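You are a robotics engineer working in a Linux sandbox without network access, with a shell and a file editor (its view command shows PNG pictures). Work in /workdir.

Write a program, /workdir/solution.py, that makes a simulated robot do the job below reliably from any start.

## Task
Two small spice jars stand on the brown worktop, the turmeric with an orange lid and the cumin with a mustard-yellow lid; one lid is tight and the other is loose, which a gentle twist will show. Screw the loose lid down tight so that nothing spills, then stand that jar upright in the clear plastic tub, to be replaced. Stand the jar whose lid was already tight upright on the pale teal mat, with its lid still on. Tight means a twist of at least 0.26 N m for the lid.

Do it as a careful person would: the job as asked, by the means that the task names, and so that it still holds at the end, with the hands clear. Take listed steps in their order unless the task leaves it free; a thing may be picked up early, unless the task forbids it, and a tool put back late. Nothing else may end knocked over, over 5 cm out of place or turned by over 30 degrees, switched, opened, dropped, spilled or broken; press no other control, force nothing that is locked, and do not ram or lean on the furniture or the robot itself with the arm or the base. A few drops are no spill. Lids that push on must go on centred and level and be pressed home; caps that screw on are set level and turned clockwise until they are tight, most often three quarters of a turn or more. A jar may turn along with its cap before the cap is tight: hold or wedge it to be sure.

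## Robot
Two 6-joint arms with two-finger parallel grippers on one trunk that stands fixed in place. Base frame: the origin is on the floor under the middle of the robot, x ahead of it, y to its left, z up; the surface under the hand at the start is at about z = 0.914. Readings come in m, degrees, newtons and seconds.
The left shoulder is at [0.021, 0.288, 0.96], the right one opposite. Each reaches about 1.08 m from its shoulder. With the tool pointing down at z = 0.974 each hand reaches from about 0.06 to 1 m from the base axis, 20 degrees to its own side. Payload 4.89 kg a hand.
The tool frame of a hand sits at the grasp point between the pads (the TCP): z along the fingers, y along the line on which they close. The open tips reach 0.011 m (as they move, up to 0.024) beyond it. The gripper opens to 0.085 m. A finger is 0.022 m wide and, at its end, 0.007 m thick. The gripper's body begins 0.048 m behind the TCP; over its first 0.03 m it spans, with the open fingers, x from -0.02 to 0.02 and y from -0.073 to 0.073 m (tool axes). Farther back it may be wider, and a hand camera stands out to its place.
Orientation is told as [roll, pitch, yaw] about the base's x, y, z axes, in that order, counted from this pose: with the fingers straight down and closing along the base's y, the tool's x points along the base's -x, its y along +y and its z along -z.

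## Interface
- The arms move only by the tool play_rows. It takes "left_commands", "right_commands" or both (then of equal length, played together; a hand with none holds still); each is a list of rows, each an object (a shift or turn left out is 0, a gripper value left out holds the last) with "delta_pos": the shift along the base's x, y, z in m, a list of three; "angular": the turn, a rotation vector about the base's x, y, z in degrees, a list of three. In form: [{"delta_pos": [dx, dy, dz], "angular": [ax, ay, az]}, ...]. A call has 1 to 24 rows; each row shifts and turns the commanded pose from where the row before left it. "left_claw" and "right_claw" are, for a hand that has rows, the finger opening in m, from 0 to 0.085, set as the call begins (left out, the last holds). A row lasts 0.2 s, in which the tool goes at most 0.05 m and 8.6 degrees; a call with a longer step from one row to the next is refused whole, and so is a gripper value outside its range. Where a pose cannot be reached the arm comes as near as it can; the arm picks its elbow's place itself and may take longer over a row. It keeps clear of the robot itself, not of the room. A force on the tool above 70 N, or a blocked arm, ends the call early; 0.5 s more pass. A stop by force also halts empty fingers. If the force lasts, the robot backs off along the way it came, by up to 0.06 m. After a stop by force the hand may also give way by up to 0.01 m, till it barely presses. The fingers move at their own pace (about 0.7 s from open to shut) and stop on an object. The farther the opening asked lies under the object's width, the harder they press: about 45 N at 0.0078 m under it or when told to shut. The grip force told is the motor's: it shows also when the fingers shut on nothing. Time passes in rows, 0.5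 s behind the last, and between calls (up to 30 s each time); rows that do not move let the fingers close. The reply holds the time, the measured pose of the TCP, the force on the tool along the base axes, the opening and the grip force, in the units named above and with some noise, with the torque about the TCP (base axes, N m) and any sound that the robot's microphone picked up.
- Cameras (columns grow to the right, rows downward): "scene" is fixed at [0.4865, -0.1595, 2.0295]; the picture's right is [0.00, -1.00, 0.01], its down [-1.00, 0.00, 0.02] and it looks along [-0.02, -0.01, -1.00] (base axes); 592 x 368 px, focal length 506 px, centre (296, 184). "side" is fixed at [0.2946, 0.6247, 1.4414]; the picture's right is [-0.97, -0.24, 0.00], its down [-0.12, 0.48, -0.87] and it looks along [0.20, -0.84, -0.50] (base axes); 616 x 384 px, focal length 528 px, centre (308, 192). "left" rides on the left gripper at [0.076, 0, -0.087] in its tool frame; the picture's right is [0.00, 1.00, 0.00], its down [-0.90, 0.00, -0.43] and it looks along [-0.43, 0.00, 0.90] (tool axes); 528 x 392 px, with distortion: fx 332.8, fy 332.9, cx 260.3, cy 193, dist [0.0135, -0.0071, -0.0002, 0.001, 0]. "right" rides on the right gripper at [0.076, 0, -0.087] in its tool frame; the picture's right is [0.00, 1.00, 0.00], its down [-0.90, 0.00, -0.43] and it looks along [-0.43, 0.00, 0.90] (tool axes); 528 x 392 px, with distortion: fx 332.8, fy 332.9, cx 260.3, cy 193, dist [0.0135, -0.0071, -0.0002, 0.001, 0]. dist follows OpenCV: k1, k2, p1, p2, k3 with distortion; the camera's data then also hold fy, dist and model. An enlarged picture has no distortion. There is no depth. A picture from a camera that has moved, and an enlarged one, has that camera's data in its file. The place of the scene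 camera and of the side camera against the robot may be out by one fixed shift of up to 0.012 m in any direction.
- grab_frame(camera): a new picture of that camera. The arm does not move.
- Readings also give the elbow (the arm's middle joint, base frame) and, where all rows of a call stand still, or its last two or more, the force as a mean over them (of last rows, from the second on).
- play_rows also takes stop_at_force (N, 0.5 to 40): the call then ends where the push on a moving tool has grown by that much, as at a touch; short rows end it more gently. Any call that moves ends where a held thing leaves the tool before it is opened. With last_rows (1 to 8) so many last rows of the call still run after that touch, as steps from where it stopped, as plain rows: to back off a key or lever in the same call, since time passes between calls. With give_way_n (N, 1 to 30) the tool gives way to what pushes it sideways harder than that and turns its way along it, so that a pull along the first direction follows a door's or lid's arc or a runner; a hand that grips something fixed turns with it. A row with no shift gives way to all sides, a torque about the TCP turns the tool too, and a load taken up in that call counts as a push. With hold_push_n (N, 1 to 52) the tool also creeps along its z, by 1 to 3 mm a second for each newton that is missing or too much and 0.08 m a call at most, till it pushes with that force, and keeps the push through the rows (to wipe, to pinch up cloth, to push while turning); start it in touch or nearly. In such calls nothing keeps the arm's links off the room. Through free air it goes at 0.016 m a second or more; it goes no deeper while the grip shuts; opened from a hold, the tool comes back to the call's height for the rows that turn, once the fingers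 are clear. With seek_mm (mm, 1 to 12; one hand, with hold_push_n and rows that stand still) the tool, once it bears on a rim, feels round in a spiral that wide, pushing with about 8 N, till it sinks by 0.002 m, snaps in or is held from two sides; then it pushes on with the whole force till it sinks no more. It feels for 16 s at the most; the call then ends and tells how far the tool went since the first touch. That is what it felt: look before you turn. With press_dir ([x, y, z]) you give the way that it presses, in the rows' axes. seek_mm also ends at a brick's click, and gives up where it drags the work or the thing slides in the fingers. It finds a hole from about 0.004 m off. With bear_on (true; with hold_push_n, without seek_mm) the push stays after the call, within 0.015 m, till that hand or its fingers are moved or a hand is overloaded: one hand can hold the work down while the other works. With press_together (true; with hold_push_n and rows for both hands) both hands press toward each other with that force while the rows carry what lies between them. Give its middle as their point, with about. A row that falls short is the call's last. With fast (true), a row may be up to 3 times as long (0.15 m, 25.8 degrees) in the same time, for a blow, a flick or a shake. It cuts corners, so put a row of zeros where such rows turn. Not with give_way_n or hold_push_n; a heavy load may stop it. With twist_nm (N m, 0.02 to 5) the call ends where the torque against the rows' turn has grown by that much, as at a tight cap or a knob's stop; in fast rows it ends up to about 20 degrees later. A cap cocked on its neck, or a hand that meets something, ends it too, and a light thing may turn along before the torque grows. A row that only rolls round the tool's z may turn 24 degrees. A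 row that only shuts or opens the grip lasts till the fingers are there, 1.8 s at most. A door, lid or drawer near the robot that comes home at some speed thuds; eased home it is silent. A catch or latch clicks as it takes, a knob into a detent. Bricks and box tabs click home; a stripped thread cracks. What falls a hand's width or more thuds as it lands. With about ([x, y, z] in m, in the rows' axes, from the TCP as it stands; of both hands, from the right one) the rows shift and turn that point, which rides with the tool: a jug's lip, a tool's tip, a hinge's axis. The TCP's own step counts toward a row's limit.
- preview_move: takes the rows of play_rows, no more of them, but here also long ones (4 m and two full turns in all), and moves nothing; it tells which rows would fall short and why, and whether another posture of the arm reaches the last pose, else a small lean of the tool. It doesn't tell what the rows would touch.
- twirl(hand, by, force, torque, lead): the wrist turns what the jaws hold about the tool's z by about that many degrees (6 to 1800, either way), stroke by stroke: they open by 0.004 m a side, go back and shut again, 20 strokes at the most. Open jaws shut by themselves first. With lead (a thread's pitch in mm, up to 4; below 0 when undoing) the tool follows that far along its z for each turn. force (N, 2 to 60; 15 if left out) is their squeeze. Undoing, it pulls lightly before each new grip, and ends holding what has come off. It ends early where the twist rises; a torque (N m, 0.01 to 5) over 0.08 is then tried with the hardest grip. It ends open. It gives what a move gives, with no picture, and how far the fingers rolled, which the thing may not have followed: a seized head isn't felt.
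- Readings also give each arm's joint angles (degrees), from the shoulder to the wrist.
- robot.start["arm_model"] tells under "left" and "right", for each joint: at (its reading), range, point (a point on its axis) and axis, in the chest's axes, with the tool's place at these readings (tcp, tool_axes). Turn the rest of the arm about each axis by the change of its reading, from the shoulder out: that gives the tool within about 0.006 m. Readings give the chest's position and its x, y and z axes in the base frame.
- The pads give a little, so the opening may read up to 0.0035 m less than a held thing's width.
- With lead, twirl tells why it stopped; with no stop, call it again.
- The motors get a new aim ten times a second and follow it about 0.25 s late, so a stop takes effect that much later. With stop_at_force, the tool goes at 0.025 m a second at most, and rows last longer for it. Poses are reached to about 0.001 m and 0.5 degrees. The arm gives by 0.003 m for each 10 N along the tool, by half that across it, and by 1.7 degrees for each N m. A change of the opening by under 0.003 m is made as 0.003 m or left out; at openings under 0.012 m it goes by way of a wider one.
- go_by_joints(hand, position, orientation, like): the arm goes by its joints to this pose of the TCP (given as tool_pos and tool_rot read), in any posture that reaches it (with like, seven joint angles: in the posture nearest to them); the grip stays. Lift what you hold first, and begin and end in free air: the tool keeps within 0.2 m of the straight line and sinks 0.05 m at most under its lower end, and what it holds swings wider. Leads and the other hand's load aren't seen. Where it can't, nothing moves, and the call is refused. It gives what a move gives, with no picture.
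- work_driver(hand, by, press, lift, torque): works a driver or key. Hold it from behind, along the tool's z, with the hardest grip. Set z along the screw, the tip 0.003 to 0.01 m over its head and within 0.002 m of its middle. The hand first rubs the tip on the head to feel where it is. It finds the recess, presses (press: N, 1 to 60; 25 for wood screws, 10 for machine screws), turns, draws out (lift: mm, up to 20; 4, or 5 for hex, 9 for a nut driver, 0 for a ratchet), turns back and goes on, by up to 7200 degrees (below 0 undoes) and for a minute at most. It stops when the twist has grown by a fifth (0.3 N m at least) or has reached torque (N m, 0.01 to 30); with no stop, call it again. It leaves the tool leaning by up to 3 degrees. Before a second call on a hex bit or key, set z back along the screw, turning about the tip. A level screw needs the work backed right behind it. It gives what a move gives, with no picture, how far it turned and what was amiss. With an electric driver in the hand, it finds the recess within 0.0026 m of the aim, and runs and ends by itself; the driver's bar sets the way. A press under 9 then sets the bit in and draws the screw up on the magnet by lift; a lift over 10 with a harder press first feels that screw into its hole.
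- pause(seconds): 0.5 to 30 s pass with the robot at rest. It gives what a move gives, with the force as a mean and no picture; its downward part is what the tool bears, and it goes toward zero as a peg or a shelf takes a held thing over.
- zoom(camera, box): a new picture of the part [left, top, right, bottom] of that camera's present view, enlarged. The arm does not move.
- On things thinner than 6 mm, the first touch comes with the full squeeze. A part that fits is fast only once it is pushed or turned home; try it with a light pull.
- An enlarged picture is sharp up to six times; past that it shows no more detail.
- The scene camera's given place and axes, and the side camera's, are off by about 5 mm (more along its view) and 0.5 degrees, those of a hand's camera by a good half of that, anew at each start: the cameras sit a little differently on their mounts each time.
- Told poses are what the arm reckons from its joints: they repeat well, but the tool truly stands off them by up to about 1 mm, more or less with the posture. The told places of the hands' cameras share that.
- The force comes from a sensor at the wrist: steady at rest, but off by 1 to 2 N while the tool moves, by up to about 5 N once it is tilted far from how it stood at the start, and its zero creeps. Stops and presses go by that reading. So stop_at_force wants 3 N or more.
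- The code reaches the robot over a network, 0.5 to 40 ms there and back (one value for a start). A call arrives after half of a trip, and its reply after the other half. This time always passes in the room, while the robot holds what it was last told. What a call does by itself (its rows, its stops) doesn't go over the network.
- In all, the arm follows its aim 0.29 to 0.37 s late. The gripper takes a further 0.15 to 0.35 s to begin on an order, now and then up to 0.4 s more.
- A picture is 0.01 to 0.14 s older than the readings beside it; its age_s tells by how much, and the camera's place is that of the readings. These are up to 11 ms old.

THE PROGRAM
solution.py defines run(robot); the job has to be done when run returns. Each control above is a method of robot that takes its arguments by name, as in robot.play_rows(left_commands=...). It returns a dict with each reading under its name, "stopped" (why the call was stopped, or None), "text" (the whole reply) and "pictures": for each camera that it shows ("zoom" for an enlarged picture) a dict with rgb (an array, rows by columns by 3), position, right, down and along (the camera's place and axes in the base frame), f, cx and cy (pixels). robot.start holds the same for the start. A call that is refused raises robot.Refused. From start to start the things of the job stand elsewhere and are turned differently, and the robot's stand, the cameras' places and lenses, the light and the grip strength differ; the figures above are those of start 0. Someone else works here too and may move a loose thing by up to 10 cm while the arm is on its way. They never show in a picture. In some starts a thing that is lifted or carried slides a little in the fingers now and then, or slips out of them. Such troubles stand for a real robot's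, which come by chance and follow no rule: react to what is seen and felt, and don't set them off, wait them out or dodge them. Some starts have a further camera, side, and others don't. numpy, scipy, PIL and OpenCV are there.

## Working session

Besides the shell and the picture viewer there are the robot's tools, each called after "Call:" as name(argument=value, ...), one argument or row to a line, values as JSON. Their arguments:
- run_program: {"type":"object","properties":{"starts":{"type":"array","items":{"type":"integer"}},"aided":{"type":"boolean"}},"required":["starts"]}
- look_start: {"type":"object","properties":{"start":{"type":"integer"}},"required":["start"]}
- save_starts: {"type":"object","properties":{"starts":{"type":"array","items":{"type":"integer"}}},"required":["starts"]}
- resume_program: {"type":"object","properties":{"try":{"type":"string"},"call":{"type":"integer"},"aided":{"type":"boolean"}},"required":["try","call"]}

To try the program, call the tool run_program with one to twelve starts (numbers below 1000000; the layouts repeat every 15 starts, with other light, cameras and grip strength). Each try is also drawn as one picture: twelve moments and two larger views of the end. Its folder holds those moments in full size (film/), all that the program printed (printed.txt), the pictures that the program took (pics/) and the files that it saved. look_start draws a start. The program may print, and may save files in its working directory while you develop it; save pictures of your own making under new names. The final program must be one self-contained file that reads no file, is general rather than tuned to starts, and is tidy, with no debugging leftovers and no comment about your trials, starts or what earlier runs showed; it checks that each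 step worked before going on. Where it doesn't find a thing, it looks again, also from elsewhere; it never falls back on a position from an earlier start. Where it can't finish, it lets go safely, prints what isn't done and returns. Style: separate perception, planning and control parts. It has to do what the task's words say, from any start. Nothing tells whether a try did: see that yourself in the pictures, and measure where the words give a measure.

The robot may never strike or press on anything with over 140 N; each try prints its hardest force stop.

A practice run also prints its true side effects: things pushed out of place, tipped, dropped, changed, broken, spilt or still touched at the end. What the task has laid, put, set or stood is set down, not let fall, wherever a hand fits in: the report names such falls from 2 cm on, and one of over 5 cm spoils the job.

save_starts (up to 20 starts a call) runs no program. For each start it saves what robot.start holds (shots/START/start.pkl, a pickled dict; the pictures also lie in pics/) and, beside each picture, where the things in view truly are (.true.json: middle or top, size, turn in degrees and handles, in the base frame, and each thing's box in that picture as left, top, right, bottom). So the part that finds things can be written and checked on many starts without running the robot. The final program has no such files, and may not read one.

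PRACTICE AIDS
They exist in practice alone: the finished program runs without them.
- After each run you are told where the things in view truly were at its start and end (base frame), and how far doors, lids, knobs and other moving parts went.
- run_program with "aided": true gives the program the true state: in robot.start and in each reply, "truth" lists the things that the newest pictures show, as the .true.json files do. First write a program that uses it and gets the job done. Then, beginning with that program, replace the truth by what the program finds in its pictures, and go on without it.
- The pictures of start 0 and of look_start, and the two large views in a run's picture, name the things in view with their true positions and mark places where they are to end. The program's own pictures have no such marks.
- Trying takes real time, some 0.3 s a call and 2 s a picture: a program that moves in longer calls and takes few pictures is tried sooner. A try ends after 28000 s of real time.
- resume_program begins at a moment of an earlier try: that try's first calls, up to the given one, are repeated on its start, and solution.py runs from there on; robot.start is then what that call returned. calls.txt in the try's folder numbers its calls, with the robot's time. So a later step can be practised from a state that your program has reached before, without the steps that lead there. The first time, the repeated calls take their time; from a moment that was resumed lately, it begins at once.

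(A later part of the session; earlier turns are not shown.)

View /tmp/ends.png

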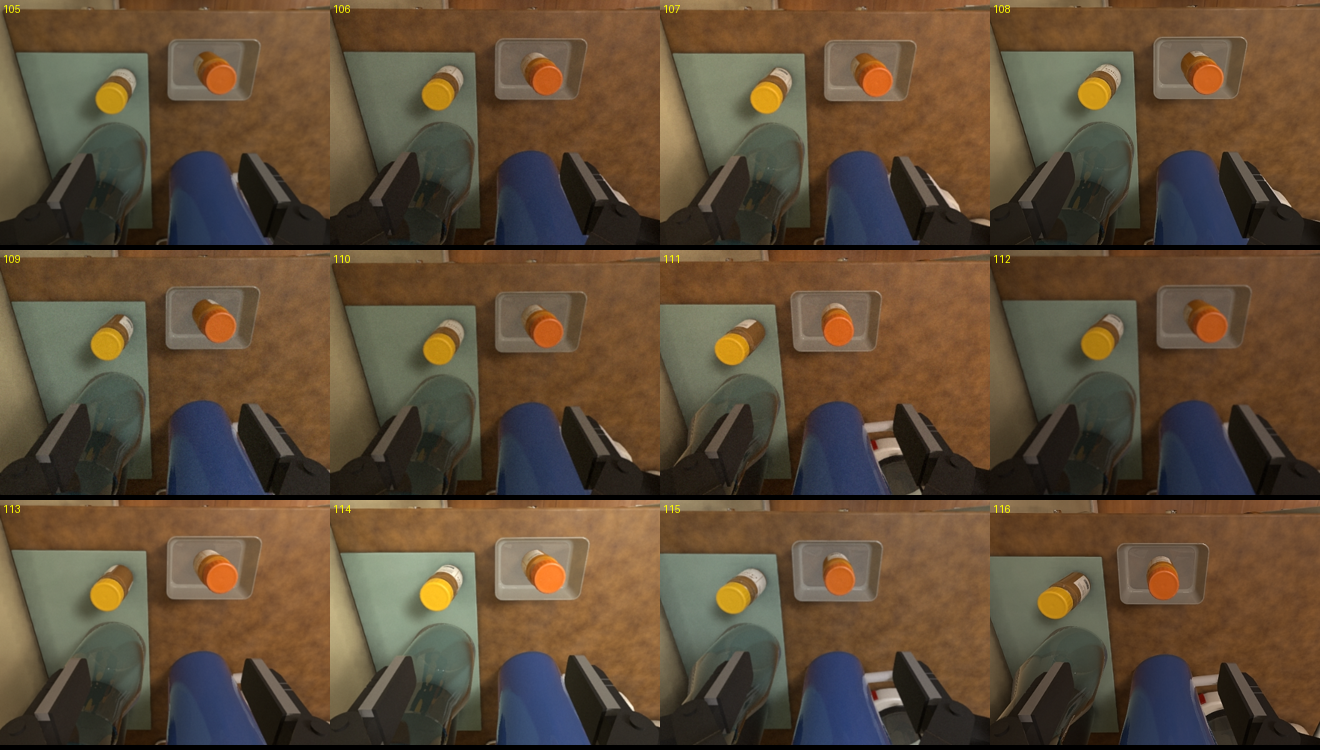

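Call:
run_program(
  starts=[117,118,119,2000,30001,400007,512348,777777],
)

```text
start 117: the program ran to its end; ended at 225 s after 169 calls; force stops 0; side effects: none; picture: runs/018_start117/film.png
truly, at the start (base frame, m): spice jar middle [0.705, -0.007, 0.964], turned 52.0 degrees; notions tub top [0.54, -0.25, 0.918], turned -94.0 degrees; spice jar middle [0.546, 0.06, 0.964], turned -126.0 degrees; drying mat middle [0.73, -0.455, 0.917], turned -90.0 degrees; notions tub middle [0.54, -0.25, 0.939], turned -90.0 degrees; pitcher lid middle [0.771, -0.247, 1.171], turned -62.0 degrees; kettle lid middle [0.624, 0.691, 1.054], turned 110.0 degrees; water pitcher middle [0.762, -0.231, 1.039], turned -62.0 degrees; glass jar middle [0.7, -0.412, 1.012], turned -90.0 degrees; stove kettle middle [0.63, 0.675, 1.029], turned 110.0 degrees; lid middle [0.546, 0.06, 1.008], turned -126.0 degrees; lid middle [0.705, -0.007, 1.011], turned 52.0 degrees; coffee machine switch middle [0.815, -0.158, 0.932], turned to -7.0 degrees (shut -7.0, open 7.0); mixing bowl middle [0.855, -0.472, 1.074], turned -90.0 degrees; coffee jug middle [0.871, -0.1, 1.02], turned 180.0 degrees
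truly, at the end (base frame, m): spice jar middle [0.539, -0.251, 0.968], turned 31.0 degrees; notions tub top [0.54, -0.25, 0.918], turned -94.0 degrees; spice jar middle [0.561, -0.39, 0.97], turned -126.0 degrees; drying mat middle [0.73, -0.455, 0.917], turned -90.0 degrees; lid middle [0.561, -0.39, 1.014], turned -126.0 degrees; lid middle [0.539, -0.251, 1.013], turned 129.0 degrees; pitcher lid middle [0.771, -0.247, 1.171], turned -62.0 degrees; glass jar middle [0.7, -0.412, 1.012], turned -90.0 degrees; notions tub middle [0.54, -0.25, 0.939], turned -90.0 degrees; water pitcher middle [0.762, -0.231, 1.039], turned -62.0 degrees; mixing bowl middle [0.855, -0.472, 1.074], turned -90.0 degrees; cooking pot middle [0.855, -0.472, 0.99], turned -90.0 degrees; tea towel middle [0.379, 0.363, 0.726], its own corners [[0.366, 0.467, 0.6], [0.371, 0.27, 0.592], [0.396, 0.264, 0.635], [0.395, 0.459, 0.631]], 9% lying open; coffee jug middle [0.871, -0.1, 1.02], turned 180.0 degrees; corner cupboard drawer middle [0.671, -0.403, 0.766], slid to 0.0 (shut 0.0, open 0.38); coffee machine lid middle [0.938, -0.099, 1.22], turned to -0.0 degrees (shut 0.0, open 100.0)
truly, parts that move: coffee machine switch turns from -7 (shut) to 7 (open) degrees: -7 at the start, -7 to -7 on the way, -7 at the end; microwave stop button slides from 0 (shut) to 2 (open) mm: -0 at the start, -0 to -0 on the way, -0 at the end; microwave start button slides from 0 (shut) to 2 (open) mm: -0 at the start, -0 to -0 on the way, -0 at the end; coffee machine lid turns from 0 (shut) to 100 (open) degrees: -0 at the start, -0 to -0 on the way, -0 at the end; corner cupboard drawer slides from 0 (shut) to 380 (open) mm: 0 at the start, 0 to 0 on the way, 0 at the end; pan cupboard drawer slides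 from 0 (shut) to 380 (open) mm: 0 at the start, 0 to 0 on the way, 0 at the end
The orange lid was loose; tightened to 0.43 N m.
Done: the orange jar stands in the tub, the yellow one on the mat.

start 118: the program ran to its end; ended at 219 s after 168 calls; force stops 0; side effects: none; picture: runs/018_start118/film.png
truly, at the start (base frame, m): spice jar middle [0.658, 0.045, 0.964], turned 116.0 degrees; notions tub top [0.49, -0.25, 0.918], turned -94.0 degrees; spice jar middle [0.496, 0.108, 0.964], turned 20.0 degrees; drying mat middle [0.68, -0.455, 0.917], turned -90.0 degrees; lid middle [0.496, 0.108, 1.008], turned 20.0 degrees; glass jar middle [0.65, -0.412, 1.012], turned -90.0 degrees; pitcher lid middle [0.721, -0.247, 1.171], turned -62.0 degrees; notions tub middle [0.49, -0.25, 0.939], turned -90.0 degrees; water pitcher middle [0.712, -0.231, 1.039], turned -62.0 degrees; lid middle [0.658, 0.045, 1.011], turned 116.0 degrees; mixing bowl middle [0.805, -0.472, 1.074], turned -90.0 degrees; cooking pot middle [0.805, -0.472, 0.99], turned -90.0 degrees; coffee machine switch middle [0.765, -0.158, 0.932], turned to -7.0 degrees (shut -7.0, open 7.0); corner cupboard drawer middle [0.621, -0.403, 0.766], slid to 0.0 (shut 0.0, open 0.38); coffee jug middle [0.821, -0.1, 1.02], turned 180.0 degrees
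truly, at the end (base frame, m): spice jar middle [0.489, -0.25, 0.968], turned 96.0 degrees; notions tub top [0.49, -0.25, 0.918], turned -94.0 degrees; spice jar middle [0.511, -0.39, 0.97], turned 20.0 degrees; drying mat middle [0.68, -0.455, 0.917], turned -90.0 degrees; lid middle [0.511, -0.39, 1.014], turned 20.0 degrees; lid middle [0.489, -0.25, 1.013], turned -164.0 degrees; pitcher lid middle [0.721, -0.247, 1.171], turned -62.0 degrees; notions tub middle [0.49, -0.25, 0.939], turned -90.0 degrees; glass jar middle [0.65, -0.412, 1.012], turned -90.0 degrees; water pitcher middle [0.712, -0.231, 1.039], turned -62.0 degrees; mixing bowl middle [0.805, -0.472, 1.074], turned -90.0 degrees; coffee machine switch middle [0.765, -0.158, 0.932], turned to -7.0 degrees (shut -7.0, open 7.0); cooking pot middle [0.805, -0.472, 0.99], turned -90.0 degrees; tea towel middle [0.329, 0.363, 0.726], its own corners [[0.316, 0.467, 0.6], [0.321, 0.27, 0.592], [0.346, 0.264, 0.635], [0.345, 0.459, 0.631]], 9% lying open; coffee jug middle [0.821, -0.1, 1.02], turned 180.0 degrees; corner cupboard drawer middle [0.621, -0.403, 0.766], slid to 0.0 (shut 0.0, open 0.38)
truly, parts that move: coffee machine switch turns from -7 (shut) to 7 (open) degrees: -7 at the start, -7 to -7 on the way, -7 at the end; corner cupboard drawer slides from 0 (shut) to 380 (open) mm: 0 at the start, 0 to 0 on the way, 0 at the end; coffee machine lid turns from 0 (shut) to 100 (open) degrees: -0 at the start, -0 to -0 on the way, -0 at the end; pan cupboard drawer slides from 0 (shut) to 380 (open) mm: 0 at the start, 0 to 0 on the way, 0 at the end
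The orange lid was loose; tightened to 0.42 N m.
Done: the orange jar stands in the tub, the yellow one on the mat.

start 119: the program ran to its end; ended at 243 s after 206 calls; force stops 0; side effects: none; picture: runs/018_start119/film.png
truly, at the start (base frame, m): spice jar middle [0.545, 0.053, 0.964], turned -4.0 degrees; notions tub top [0.59, -0.25, 0.918], turned -94.0 degrees; spice jar middle [0.619, -0.035, 0.964], turned 174.0 degrees; drying mat middle [0.78, -0.455, 0.917], turned -90.0 degrees; lid middle [0.545, 0.053, 1.011], turned -4.0 degrees; notions tub middle [0.59, -0.25, 0.939], turned -90.0 degrees; lid middle [0.619, -0.035, 1.008], turned 174.0 degrees; pitcher lid middle [0.821, -0.247, 1.171], turned -62.0 degrees; water pitcher middle [0.812, -0.231, 1.039], turned -62.0 degrees; glass jar middle [0.75, -0.412, 1.012], turned -90.0 degrees; microwave start button middle [0.722, 0.189, 1.444], slid to -0.0 (shut 0.0, open 0.002); microwave stop button middle [0.722, 0.233, 1.444], slid to -0.0 (shut 0.0, open 0.002)
truly, at the end (base frame, m): spice jar middle [0.587, -0.25, 0.968], turned 45.0 degrees; notions tub top [0.59, -0.25, 0.918], turned -94.0 degrees; spice jar middle [0.61, -0.389, 0.97], turned 174.0 degrees; drying mat middle [0.78, -0.455, 0.917], turned -90.0 degrees; lid middle [0.61, -0.389, 1.014], turned 174.0 degrees; lid middle [0.587, -0.25, 1.013], turned 143.0 degrees; pitcher lid middle [0.821, -0.247, 1.171], turned -62.0 degrees; glass jar middle [0.75, -0.412, 1.012], turned -90.0 degrees; notions tub middle [0.59, -0.25, 0.939], turned -90.0 degrees; water pitcher middle [0.812, -0.231, 1.039], turned -62.0 degrees; mixing bowl middle [0.905, -0.472, 1.074], turned -90.0 degrees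; cooking pot middle [0.905, -0.472, 0.99], turned -90.0 degrees; coffee machine switch middle [0.865, -0.158, 0.932], turned to -7.0 degrees (shut -7.0, open 7.0); tea towel middle [0.429, 0.363, 0.726], its own corners [[0.416, 0.467, 0.6], [0.421, 0.27, 0.592], [0.446, 0.264, 0.635], [0.445, 0.459, 0.631]], 9% lying open; coffee jug middle [0.921, -0.1, 1.02], turned 180.0 degrees; corner cupboard drawer middle [0.721, -0.403, 0.766], slid to 0.0 (shut 0.0, open 0.38)
truly, parts that move: microwave start button slides from 0 (shut) to 2 (open) mm: -0 at the start, -0 to -0 on the way, -0 at the end; microwave stop button slides from 0 (shut) to 2 (open) mm: -0 at the start, -0 to -0 on the way, -0 at the end; coffee machine switch turns from -7 (shut) to 7 (open) degrees: -7 at the start, -7 to -7 on the way, -7 at the end; coffee machine lid turns from 0 (shut) to 100 (open) degrees: -0 at the start, -0 to -0 on the way, -0 at the end; corner cupboard drawer slides from 0 (shut) to 380 (open) mm: 0 at the start, 0 to 0 on the way, 0 at the end; pan cupboard drawer slides from 0 (shut) to 380 (open) mm: 0 at the start, 0 to 0 on the way, 0 at the end; front right burner knob turns from 0 (shut) to -180 (open) degrees: 0 at the start, 0 to 0 on the way, 0 at the end
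The orange lid was loose; tightened to 0.44 N m.
The orange jar slid by 19 mm.
The orange jar slid by 15 mm.
The orange jar slid by 7 mm.
The orange jar slid by 5 mm.
Done: the orange jar stands in the tub, the yellow one on the mat.

start 2000: the program ran to its end; ended at 218 s after 182 calls; force stops 0; side effects: none; picture: runs/018_start2000/film.png
truly, at the start (base frame, m): spice jar middle [0.682, 0.029, 0.964], turned 56.0 degrees; notions tub top [0.59, -0.25, 0.918], turned -94.0 degrees; spice jar middle [0.596, 0.053, 0.964], turned -144.0 degrees; drying mat middle [0.78, -0.455, 0.917], turned -90.0 degrees; kettle lid middle [0.674, 0.691, 1.054], turned 110.0 degrees; notions tub middle [0.59, -0.25, 0.939], turned -90.0 degrees; stove kettle middle [0.68, 0.675, 1.029], turned 110.0 degrees; glass jar middle [0.75, -0.412, 1.012], turned -90.0 degrees; pitcher lid middle [0.821, -0.247, 1.171], turned -62.0 degrees; water pitcher middle [0.812, -0.231, 1.039], turned -62.0 degrees
truly, at the end (base frame, m): spice jar middle [0.589, -0.25, 0.968], turned 43.0 degrees; notions tub top [0.59, -0.25, 0.918], turned -94.0 degrees; spice jar middle [0.609, -0.389, 0.97], turned -135.0 degrees; drying mat middle [0.78, -0.455, 0.917], turned -90.0 degrees; lid middle [0.609, -0.389, 1.014], turned -135.0 degrees; lid middle [0.589, -0.25, 1.013], turned 142.0 degrees; pitcher lid middle [0.821, -0.247, 1.171], turned -62.0 degrees; glass jar middle [0.75, -0.412, 1.012], turned -90.0 degrees; notions tub middle [0.59, -0.25, 0.939], turned -90.0 degrees; water pitcher middle [0.812, -0.231, 1.039], turned -62.0 degrees; mixing bowl middle [0.905, -0.472, 1.074], turned -90.0 degrees; cooking pot middle [0.905, -0.472, 0.99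], turned -90.0 degrees; tea towel middle [0.429, 0.363, 0.726], its own corners [[0.416, 0.467, 0.6], [0.421, 0.27, 0.592], [0.446, 0.264, 0.635], [0.445, 0.459, 0.631]], 9% lying open; coffee jug middle [0.921, -0.1, 1.02], turned 180.0 degrees; corner cupboard drawer middle [0.721, -0.403, 0.766], slid to 0.0 (shut 0.0, open 0.38); coffee machine lid middle [0.988, -0.099, 1.22], turned to -0.0 degrees (shut 0.0, open 100.0)
truly, parts that move: coffee machine switch turns from -7 (shut) to 7 (open) degrees: -7 at the start, -7 to -7 on the way, -7 at the end; coffee machine lid turns from 0 (shut) to 100 (open) degrees: -0 at the start, -0 to -0 on the way, -0 at the end; corner cupboard drawer slides from 0 (shut) to 380 (open) mm: 0 at the start, 0 to 0 on the way, 0 at the end; microwave start button slides from 0 (shut) to 2 (open) mm: -0 at the start, -0 to -0 on the way, -0 at the end; microwave stop button slides from 0 (shut) to 2 (open) mm: -0 at the start, -0 to -0 on the way, -0 at the end; pan cupboard drawer slides from 0 (shut) to 380 (open) mm: 0 at the start, 0 to 0 on the way, 0 at the end; front right burner knob turns from 0 (shut) to -180 (open) degrees: 0 at the start, 0 to 0 on the way, 0 at the end
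The orange lid was loose; tightened to 0.41 N m.
The orange jar slid by 14 mm.
Done: the orange jar stands in the tub, the yellow one on the mat.

start 30001: the program ran to its end; ended at 193 s after 163 calls; force stops 0; side effects: none; picture: runs/018_start30001/film.png
truly, at the start (base frame, m): spice jar middle [0.58, 0.05, 0.964], turned 15.0 degrees; notions tub top [0.54, -0.25, 0.918], turned -94.0 degrees; spice jar middle [0.512, 0.063, 0.964], turned -64.0 degrees; drying mat middle [0.73, -0.455, 0.917], turned -90.0 degrees; lid middle [0.512, 0.063, 1.008], turned -64.0 degrees; lid middle [0.58, 0.05, 1.011], turned 15.0 degrees; notions tub middle [0.54, -0.25, 0.939], turned -90.0 degrees; glass jar middle [0.7, -0.412, 1.012], turned -90.0 degrees; pitcher lid middle [0.771, -0.247, 1.171], turned -62.0 degrees; water pitcher middle [0.762, -0.231, 1.039], turned -62.0 degrees; mixing bowl middle [0.855, -0.472, 1.074], turned -90.0 degrees
truly, at the end (base frame, m): spice jar middle [0.539, -0.251, 0.968], turned -4.0 degrees; spice jar middle [0.559, -0.393, 0.97], turned -64.0 degrees; drying mat middle [0.73, -0.455, 0.917], turned -90.0 degrees; lid middle [0.539, -0.251, 1.013], turned 94.0 degrees; lid middle [0.559, -0.393, 1.014], turned -64.0 degrees; pitcher lid middle [0.771, -0.247, 1.171], turned -62.0 degrees; glass jar middle [0.7, -0.412, 1.012], turned -90.0 degrees; notions tub middle [0.54, -0.25, 0.939], turned -90.0 degrees; water pitcher middle [0.762, -0.231, 1.039], turned -62.0 degrees; mixing bowl middle [0.855, -0.472, 1.074], turned -90.0 degrees; coffee machine switch middle [0.815, -0.158, 0.932], turned to -7.0 degrees (shut -7.0, open 7.0); cooking pot middle [0.855, -0.472, 0.99], turned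 -90.0 degrees; tea towel middle [0.379, 0.363, 0.726], its own corners [[0.366, 0.467, 0.6], [0.371, 0.27, 0.592], [0.396, 0.264, 0.635], [0.395, 0.459, 0.631]], 9% lying open; coffee jug middle [0.871, -0.1, 1.02], turned 180.0 degrees; corner cupboard drawer middle [0.671, -0.403, 0.766], slid to 0.0 (shut 0.0, open 0.38); coffee machine lid middle [0.938, -0.099, 1.22], turned to -0.0 degrees (shut 0.0, open 100.0)
truly, parts that move: coffee machine switch turns from -7 (shut) to 7 (open) degrees: -7 at the start, -7 to -7 on the way, -7 at the end; coffee machine lid turns from 0 (shut) to 100 (open) degrees: -0 at the start, -0 to -0 on the way, -0 at the end; corner cupboard drawer slides from 0 (shut) to 380 (open) mm: 0 at the start, 0 to 0 on the way, 0 at the end; pan cupboard drawer slides from 0 (shut) to 380 (open) mm: 0 at the start, 0 to 0 on the way, 0 at the end; rear right burner knob turns from 0 (shut) to -180 (open) degrees: 0 at the start, 0 to 0 on the way, 0 at the end
The orange lid was loose; tightened to 0.42 N m.
Done: the orange jar stands in the tub, the yellow one on the mat.

start 400007: the program ran to its end; ended at 224 s after 176 calls; force stops 0; side effects: none; picture: runs/018_start400007/film.png
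truly, at the start (base frame, m): spice jar middle [0.716, 0.055, 0.964], turned 124.0 degrees; notions tub top [0.54, -0.25, 0.918], turned -94.0 degrees; spice jar middle [0.497, -0.038, 0.964], turned 145.0 degrees; drying mat middle [0.73, -0.455, 0.917], turned -90.0 degrees; notions tub middle [0.54, -0.25, 0.939], turned -90.0 degrees; glass jar middle [0.7, -0.412, 1.012], turned -90.0 degrees; pitcher lid middle [0.771, -0.247, 1.171], turned -62.0 degrees; lid middle [0.497, -0.038, 1.008], turned 145.0 degrees; water pitcher middle [0.762, -0.231, 1.039], turned -62.0 degrees; mixing bowl middle [0.855, -0.472, 1.074], turned -90.0 degrees; cooking pot middle [0.855, -0.472, 0.99], turned -90.0 degrees; lid middle [0.716, 0.055, 1.011], turned 124.0 degrees; coffee machine switch middle [0.815, -0.158, 0.932], turned to -7.0 degrees (shut -7.0, open 7.0); corner cupboard drawer middle [0.671, -0.403, 0.766], slid to 0.0 (shut 0.0, open 0.38); coffee jug middle [0.871, -0.1, 1.02], turned 180.0 degrees
truly, at the end (base frame, m): spice jar middle [0.538, -0.251, 0.968], turned 96.0 degrees; notions tub top [0.54, -0.25, 0.918], turned -94.0 degrees; spice jar middle [0.562, -0.39, 0.97], turned 145.0 degrees; drying mat middle [0.73, -0.455, 0.917], turned -90.0 degrees; lid middle [0.562, -0.39, 1.014], turned 145.0 degrees; lid middle [0.538, -0.251, 1.013], turned -165.0 degrees; pitcher lid middle [0.771, -0.247, 1.171], turned -62.0 degrees; glass jar middle [0.7, -0.412, 1.012], turned -90.0 degrees; notions tub middle [0.54, -0.25, 0.939], turned -90.0 degrees; water pitcher middle [0.762, -0.231, 1.039], turned -62.0 degrees; mixing bowl middle [0.855, -0.472, 1.074], turned -90.0 degrees; coffee machine switch middle [0.815, -0.158, 0.932], turned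 to -7.0 degrees (shut -7.0, open 7.0); cooking pot middle [0.855, -0.472, 0.99], turned -90.0 degrees; tea towel middle [0.379, 0.363, 0.726], its own corners [[0.366, 0.467, 0.6], [0.371, 0.27, 0.592], [0.396, 0.264, 0.635], [0.395, 0.459, 0.631]], 9% lying open; coffee jug middle [0.871, -0.1, 1.02], turned 180.0 degrees; corner cupboard drawer middle [0.671, -0.403, 0.766], slid to 0.0 (shut 0.0, open 0.38)
truly, parts that move: coffee machine switch turns from -7 (shut) to 7 (open) degrees: -7 at the start, -7 to -7 on the way, -7 at the end; corner cupboard drawer slides from 0 (shut) to 380 (open) mm: 0 at the start, 0 to 0 on the way, 0 at the end; coffee machine lid turns from 0 (shut) to 100 (open) degrees: -0 at the start, -0 to -0 on the way, -0 at the end; pan cupboard drawer slides from 0 (shut) to 380 (open) mm: 0 at the start, 0 to 0 on the way, 0 at the end
The orange lid was loose; tightened to 0.43 N m.
Done: the orange jar stands in the tub, the yellow one on the mat.

start 512348: the program ran to its end; ended at 210 s after 172 calls; force stops 0; side effects: none; picture: runs/018_start512348/film.png
truly, at the start (base frame, m): spice jar middle [0.7, -0.022, 0.964], turned 11.0 degrees; notions tub top [0.54, -0.25, 0.918], turned -94.0 degrees; spice jar middle [0.54, 0.023, 0.964], turned 42.0 degrees; drying mat middle [0.73, -0.455, 0.917], turned -90.0 degrees; lid middle [0.54, 0.023, 1.008], turned 42.0 degrees; lid middle [0.7, -0.022, 1.011], turned 11.0 degrees; notions tub middle [0.54, -0.25, 0.939], turned -90.0 degrees; pitcher lid middle [0.771, -0.247, 1.171], turned -62.0 degrees; glass jar middle [0.7, -0.412, 1.012], turned -90.0 degrees; water pitcher middle [0.762, -0.231, 1.039], turned -62.0 degrees
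truly, at the end (base frame, m): spice jar middle [0.54, -0.25, 0.968], turned -8.0 degrees; notions tub top [0.54, -0.25, 0.918], turned -94.0 degrees; spice jar middle [0.563, -0.39, 0.97], turned 43.0 degrees; drying mat middle [0.73, -0.455, 0.917], turned -90.0 degrees; lid middle [0.563, -0.39, 1.014], turned 43.0 degrees; lid middle [0.54, -0.25, 1.013], turned 92.0 degrees; pitcher lid middle [0.771, -0.247, 1.171], turned -62.0 degrees; glass jar middle [0.7, -0.412, 1.012], turned -90.0 degrees; notions tub middle [0.54, -0.25, 0.939], turned -90.0 degrees; water pitcher middle [0.762, -0.231, 1.039], turned -62.0 degrees; mixing bowl middle [0.855, -0.472, 1.074], turned -90.0 degrees; coffee machine switch middle [0.815, -0.158, 0.932], turned to -7.0 degrees (shut -7.0, open 7.0); cooking pot middle [0.855, -0.472, 0.99], turned -90.0 degrees; tea towel middle [0.379, 0.363, 0.726], its own corners [[0.366, 0.467, 0.6], [0.371, 0.27, 0.592], [0.396, 0.264, 0.635], [0.395, 0.459, 0.631]], 9% lying open; coffee jug middle [0.871, -0.1, 1.02], turned 180.0 degrees; corner cupboard drawer middle [0.671, -0.403, 0.766], slid to 0.0 (shut 0.0, open 0.38)
truly, parts that move: coffee machine switch turns from -7 (shut) to 7 (open) degrees: -7 at the start, -7 to -7 on the way, -7 at the end; coffee machine lid turns from 0 (shut) to 100 (open) degrees: -0 at the start, -0 to -0 on the way, -0 at the end; corner cupboard drawer slides from 0 (shut) to 380 (open) mm: 0 at the start, 0 to 0 on the way, 0 at the end; pan cupboard drawer slides from 0 (shut) to 380 (open) mm: 0 at the start, 0 to 0 on the way, 0 at the end
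The orange lid was loose; tightened to 0.42 N m.
Done: the orange jar stands in the tub, the yellow one on the mat.

start 777777: the program ran to its end; ended at 217 s after 172 calls; force stops 0; side effects: none; picture: runs/018_start777777/film.png
truly, at the start (base frame, m): spice jar middle [0.705, -0.007, 0.964], turned 52.0 degrees; notions tub top [0.54, -0.25, 0.918], turned -94.0 degrees; spice jar middle [0.546, 0.06, 0.964], turned -126.0 degrees; drying mat middle [0.73, -0.455, 0.917], turned -90.0 degrees; lid middle [0.546, 0.06, 1.008], turned -126.0 degrees; glass jar middle [0.7, -0.412, 1.012], turned -90.0 degrees; pitcher lid middle [0.771, -0.247, 1.171], turned -62.0 degrees; notions tub middle [0.54, -0.25, 0.939], turned -90.0 degrees; water pitcher middle [0.762, -0.231, 1.039], turned -62.0 degrees; lid middle [0.705, -0.007, 1.011], turned 52.0 degrees; mixing bowl middle [0.855, -0.472, 1.074], turned -90.0 degrees; cooking pot middle [0.855, -0.472, 0.99], turned -90.0 degrees
truly, at the end (base frame, m): spice jar middle [0.539, -0.25, 0.968], turned 32.0 degrees; notions tub top [0.54, -0.25, 0.918], turned -94.0 degrees; spice jar middle [0.561, -0.39, 0.97], turned -126.0 degrees; drying mat middle [0.73, -0.455, 0.917], turned -90.0 degrees; lid middle [0.561, -0.39, 1.014], turned -126.0 degrees; lid middle [0.539, -0.25, 1.013], turned 131.0 degrees; pitcher lid middle [0.771, -0.247, 1.171], turned -62.0 degrees; glass jar middle [0.7, -0.412, 1.012], turned -90.0 degrees; notions tub middle [0.54, -0.25, 0.939], turned -90.0 degrees; water pitcher middle [0.762, -0.231, 1.039], turned -62.0 degrees; mixing bowl middle [0.855, -0.472, 1.074], turned -90.0 degrees; cooking pot middle [0.855, -0.472, 0.99],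 turned -90.0 degrees; tea towel middle [0.379, 0.363, 0.726], its own corners [[0.366, 0.467, 0.6], [0.371, 0.27, 0.592], [0.396, 0.264, 0.635], [0.395, 0.459, 0.631]], 9% lying open; coffee jug middle [0.871, -0.1, 1.02], turned 180.0 degrees; corner cupboard drawer middle [0.671, -0.403, 0.766], slid to 0.0 (shut 0.0, open 0.38); coffee machine lid middle [0.938, -0.1, 1.22], turned to -0.0 degrees (shut 0.0, open 100.0)
truly, parts that move: coffee machine switch turns from -7 (shut) to 7 (open) degrees: -7 at the start, -7 to -7 on the way, -7 at the end; coffee machine lid turns from 0 (shut) to 100 (open) degrees: -0 at the start, -0 to -0 on the way, -0 at the end; corner cupboard drawer slides from 0 (shut) to 380 (open) mm: 0 at the start, 0 to 0 on the way, 0 at the end; pan cupboard drawer slides from 0 (shut) to 380 (open) mm: 0 at the start, 0 to 0 on the way, 0 at the end; front right burner knob turns from 0 (shut) to -180 (open) degrees: 0 at the start, 0 to 0 on the way, 0 at the end
The orange lid was loose; tightened to 0.42 N m.
Done: the orange jar stands in the tub, the yellow one on the mat.
```

```bash
cd /workdir; python - <<'E'
import glob
from PIL import Image, ImageDraw
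ds=sorted(glob.glob('runs/018_start*'))
W=Image.new('RGB',(4*300,2*225))
for i,d in enumerate(ds):
    f=sorted(glob.glob(d+'/pics/*_right.png'))[-1]
    im=Image.open(f).convert('RGB').resize((298,222)); ImageDraw.Draw(im).text((3,3),d.split('start')[-1],fill=(255,255,0))
    W.paste(im,(i%4*300,i//4*225))
W.save('/tmp/ends.png')
E
cmp solution.py dev/final_candidate.py && echo same; grep -n "^import\|^from" solution.py; grep -nE "open\(|truth|pickle|_hook|trial|debug" solution.py; grep -l "slid\|slipped" runs/01[78]_*/printed.txt; grep -h "slid by\|slipped" runs/01[78]_*/printed.txt | sort | uniq -c
```

```text
same
7:import heapq
8:from dataclasses import dataclass
10:import cv2
11:import numpy as np
12:from scipy import ndimage
13:from scipy.optimize import least_squares
14:from scipy.spatial.transform import Rotation
runs/017_start114/printed.txt
runs/017_start116/printed.txt
runs/018_start119/printed.txt
runs/018_start2000/printed.txt
      1 The orange jar slid by 10 mm.
      1 The orange jar slid by 14 mm.
      2 The orange jar slid by 15 mm.
      1 The orange jar slid by 19 mm.
      1 The orange jar slid by 5 mm.
      1 The orange jar slid by 7 mm.
      1 The yellow jar slid by 6 mm.
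```

View /tmp/ends.png

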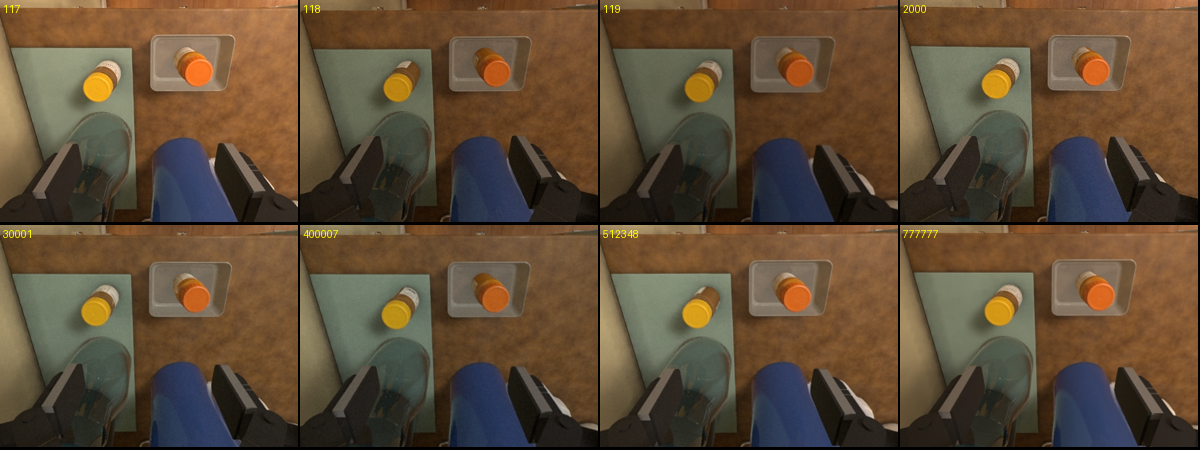

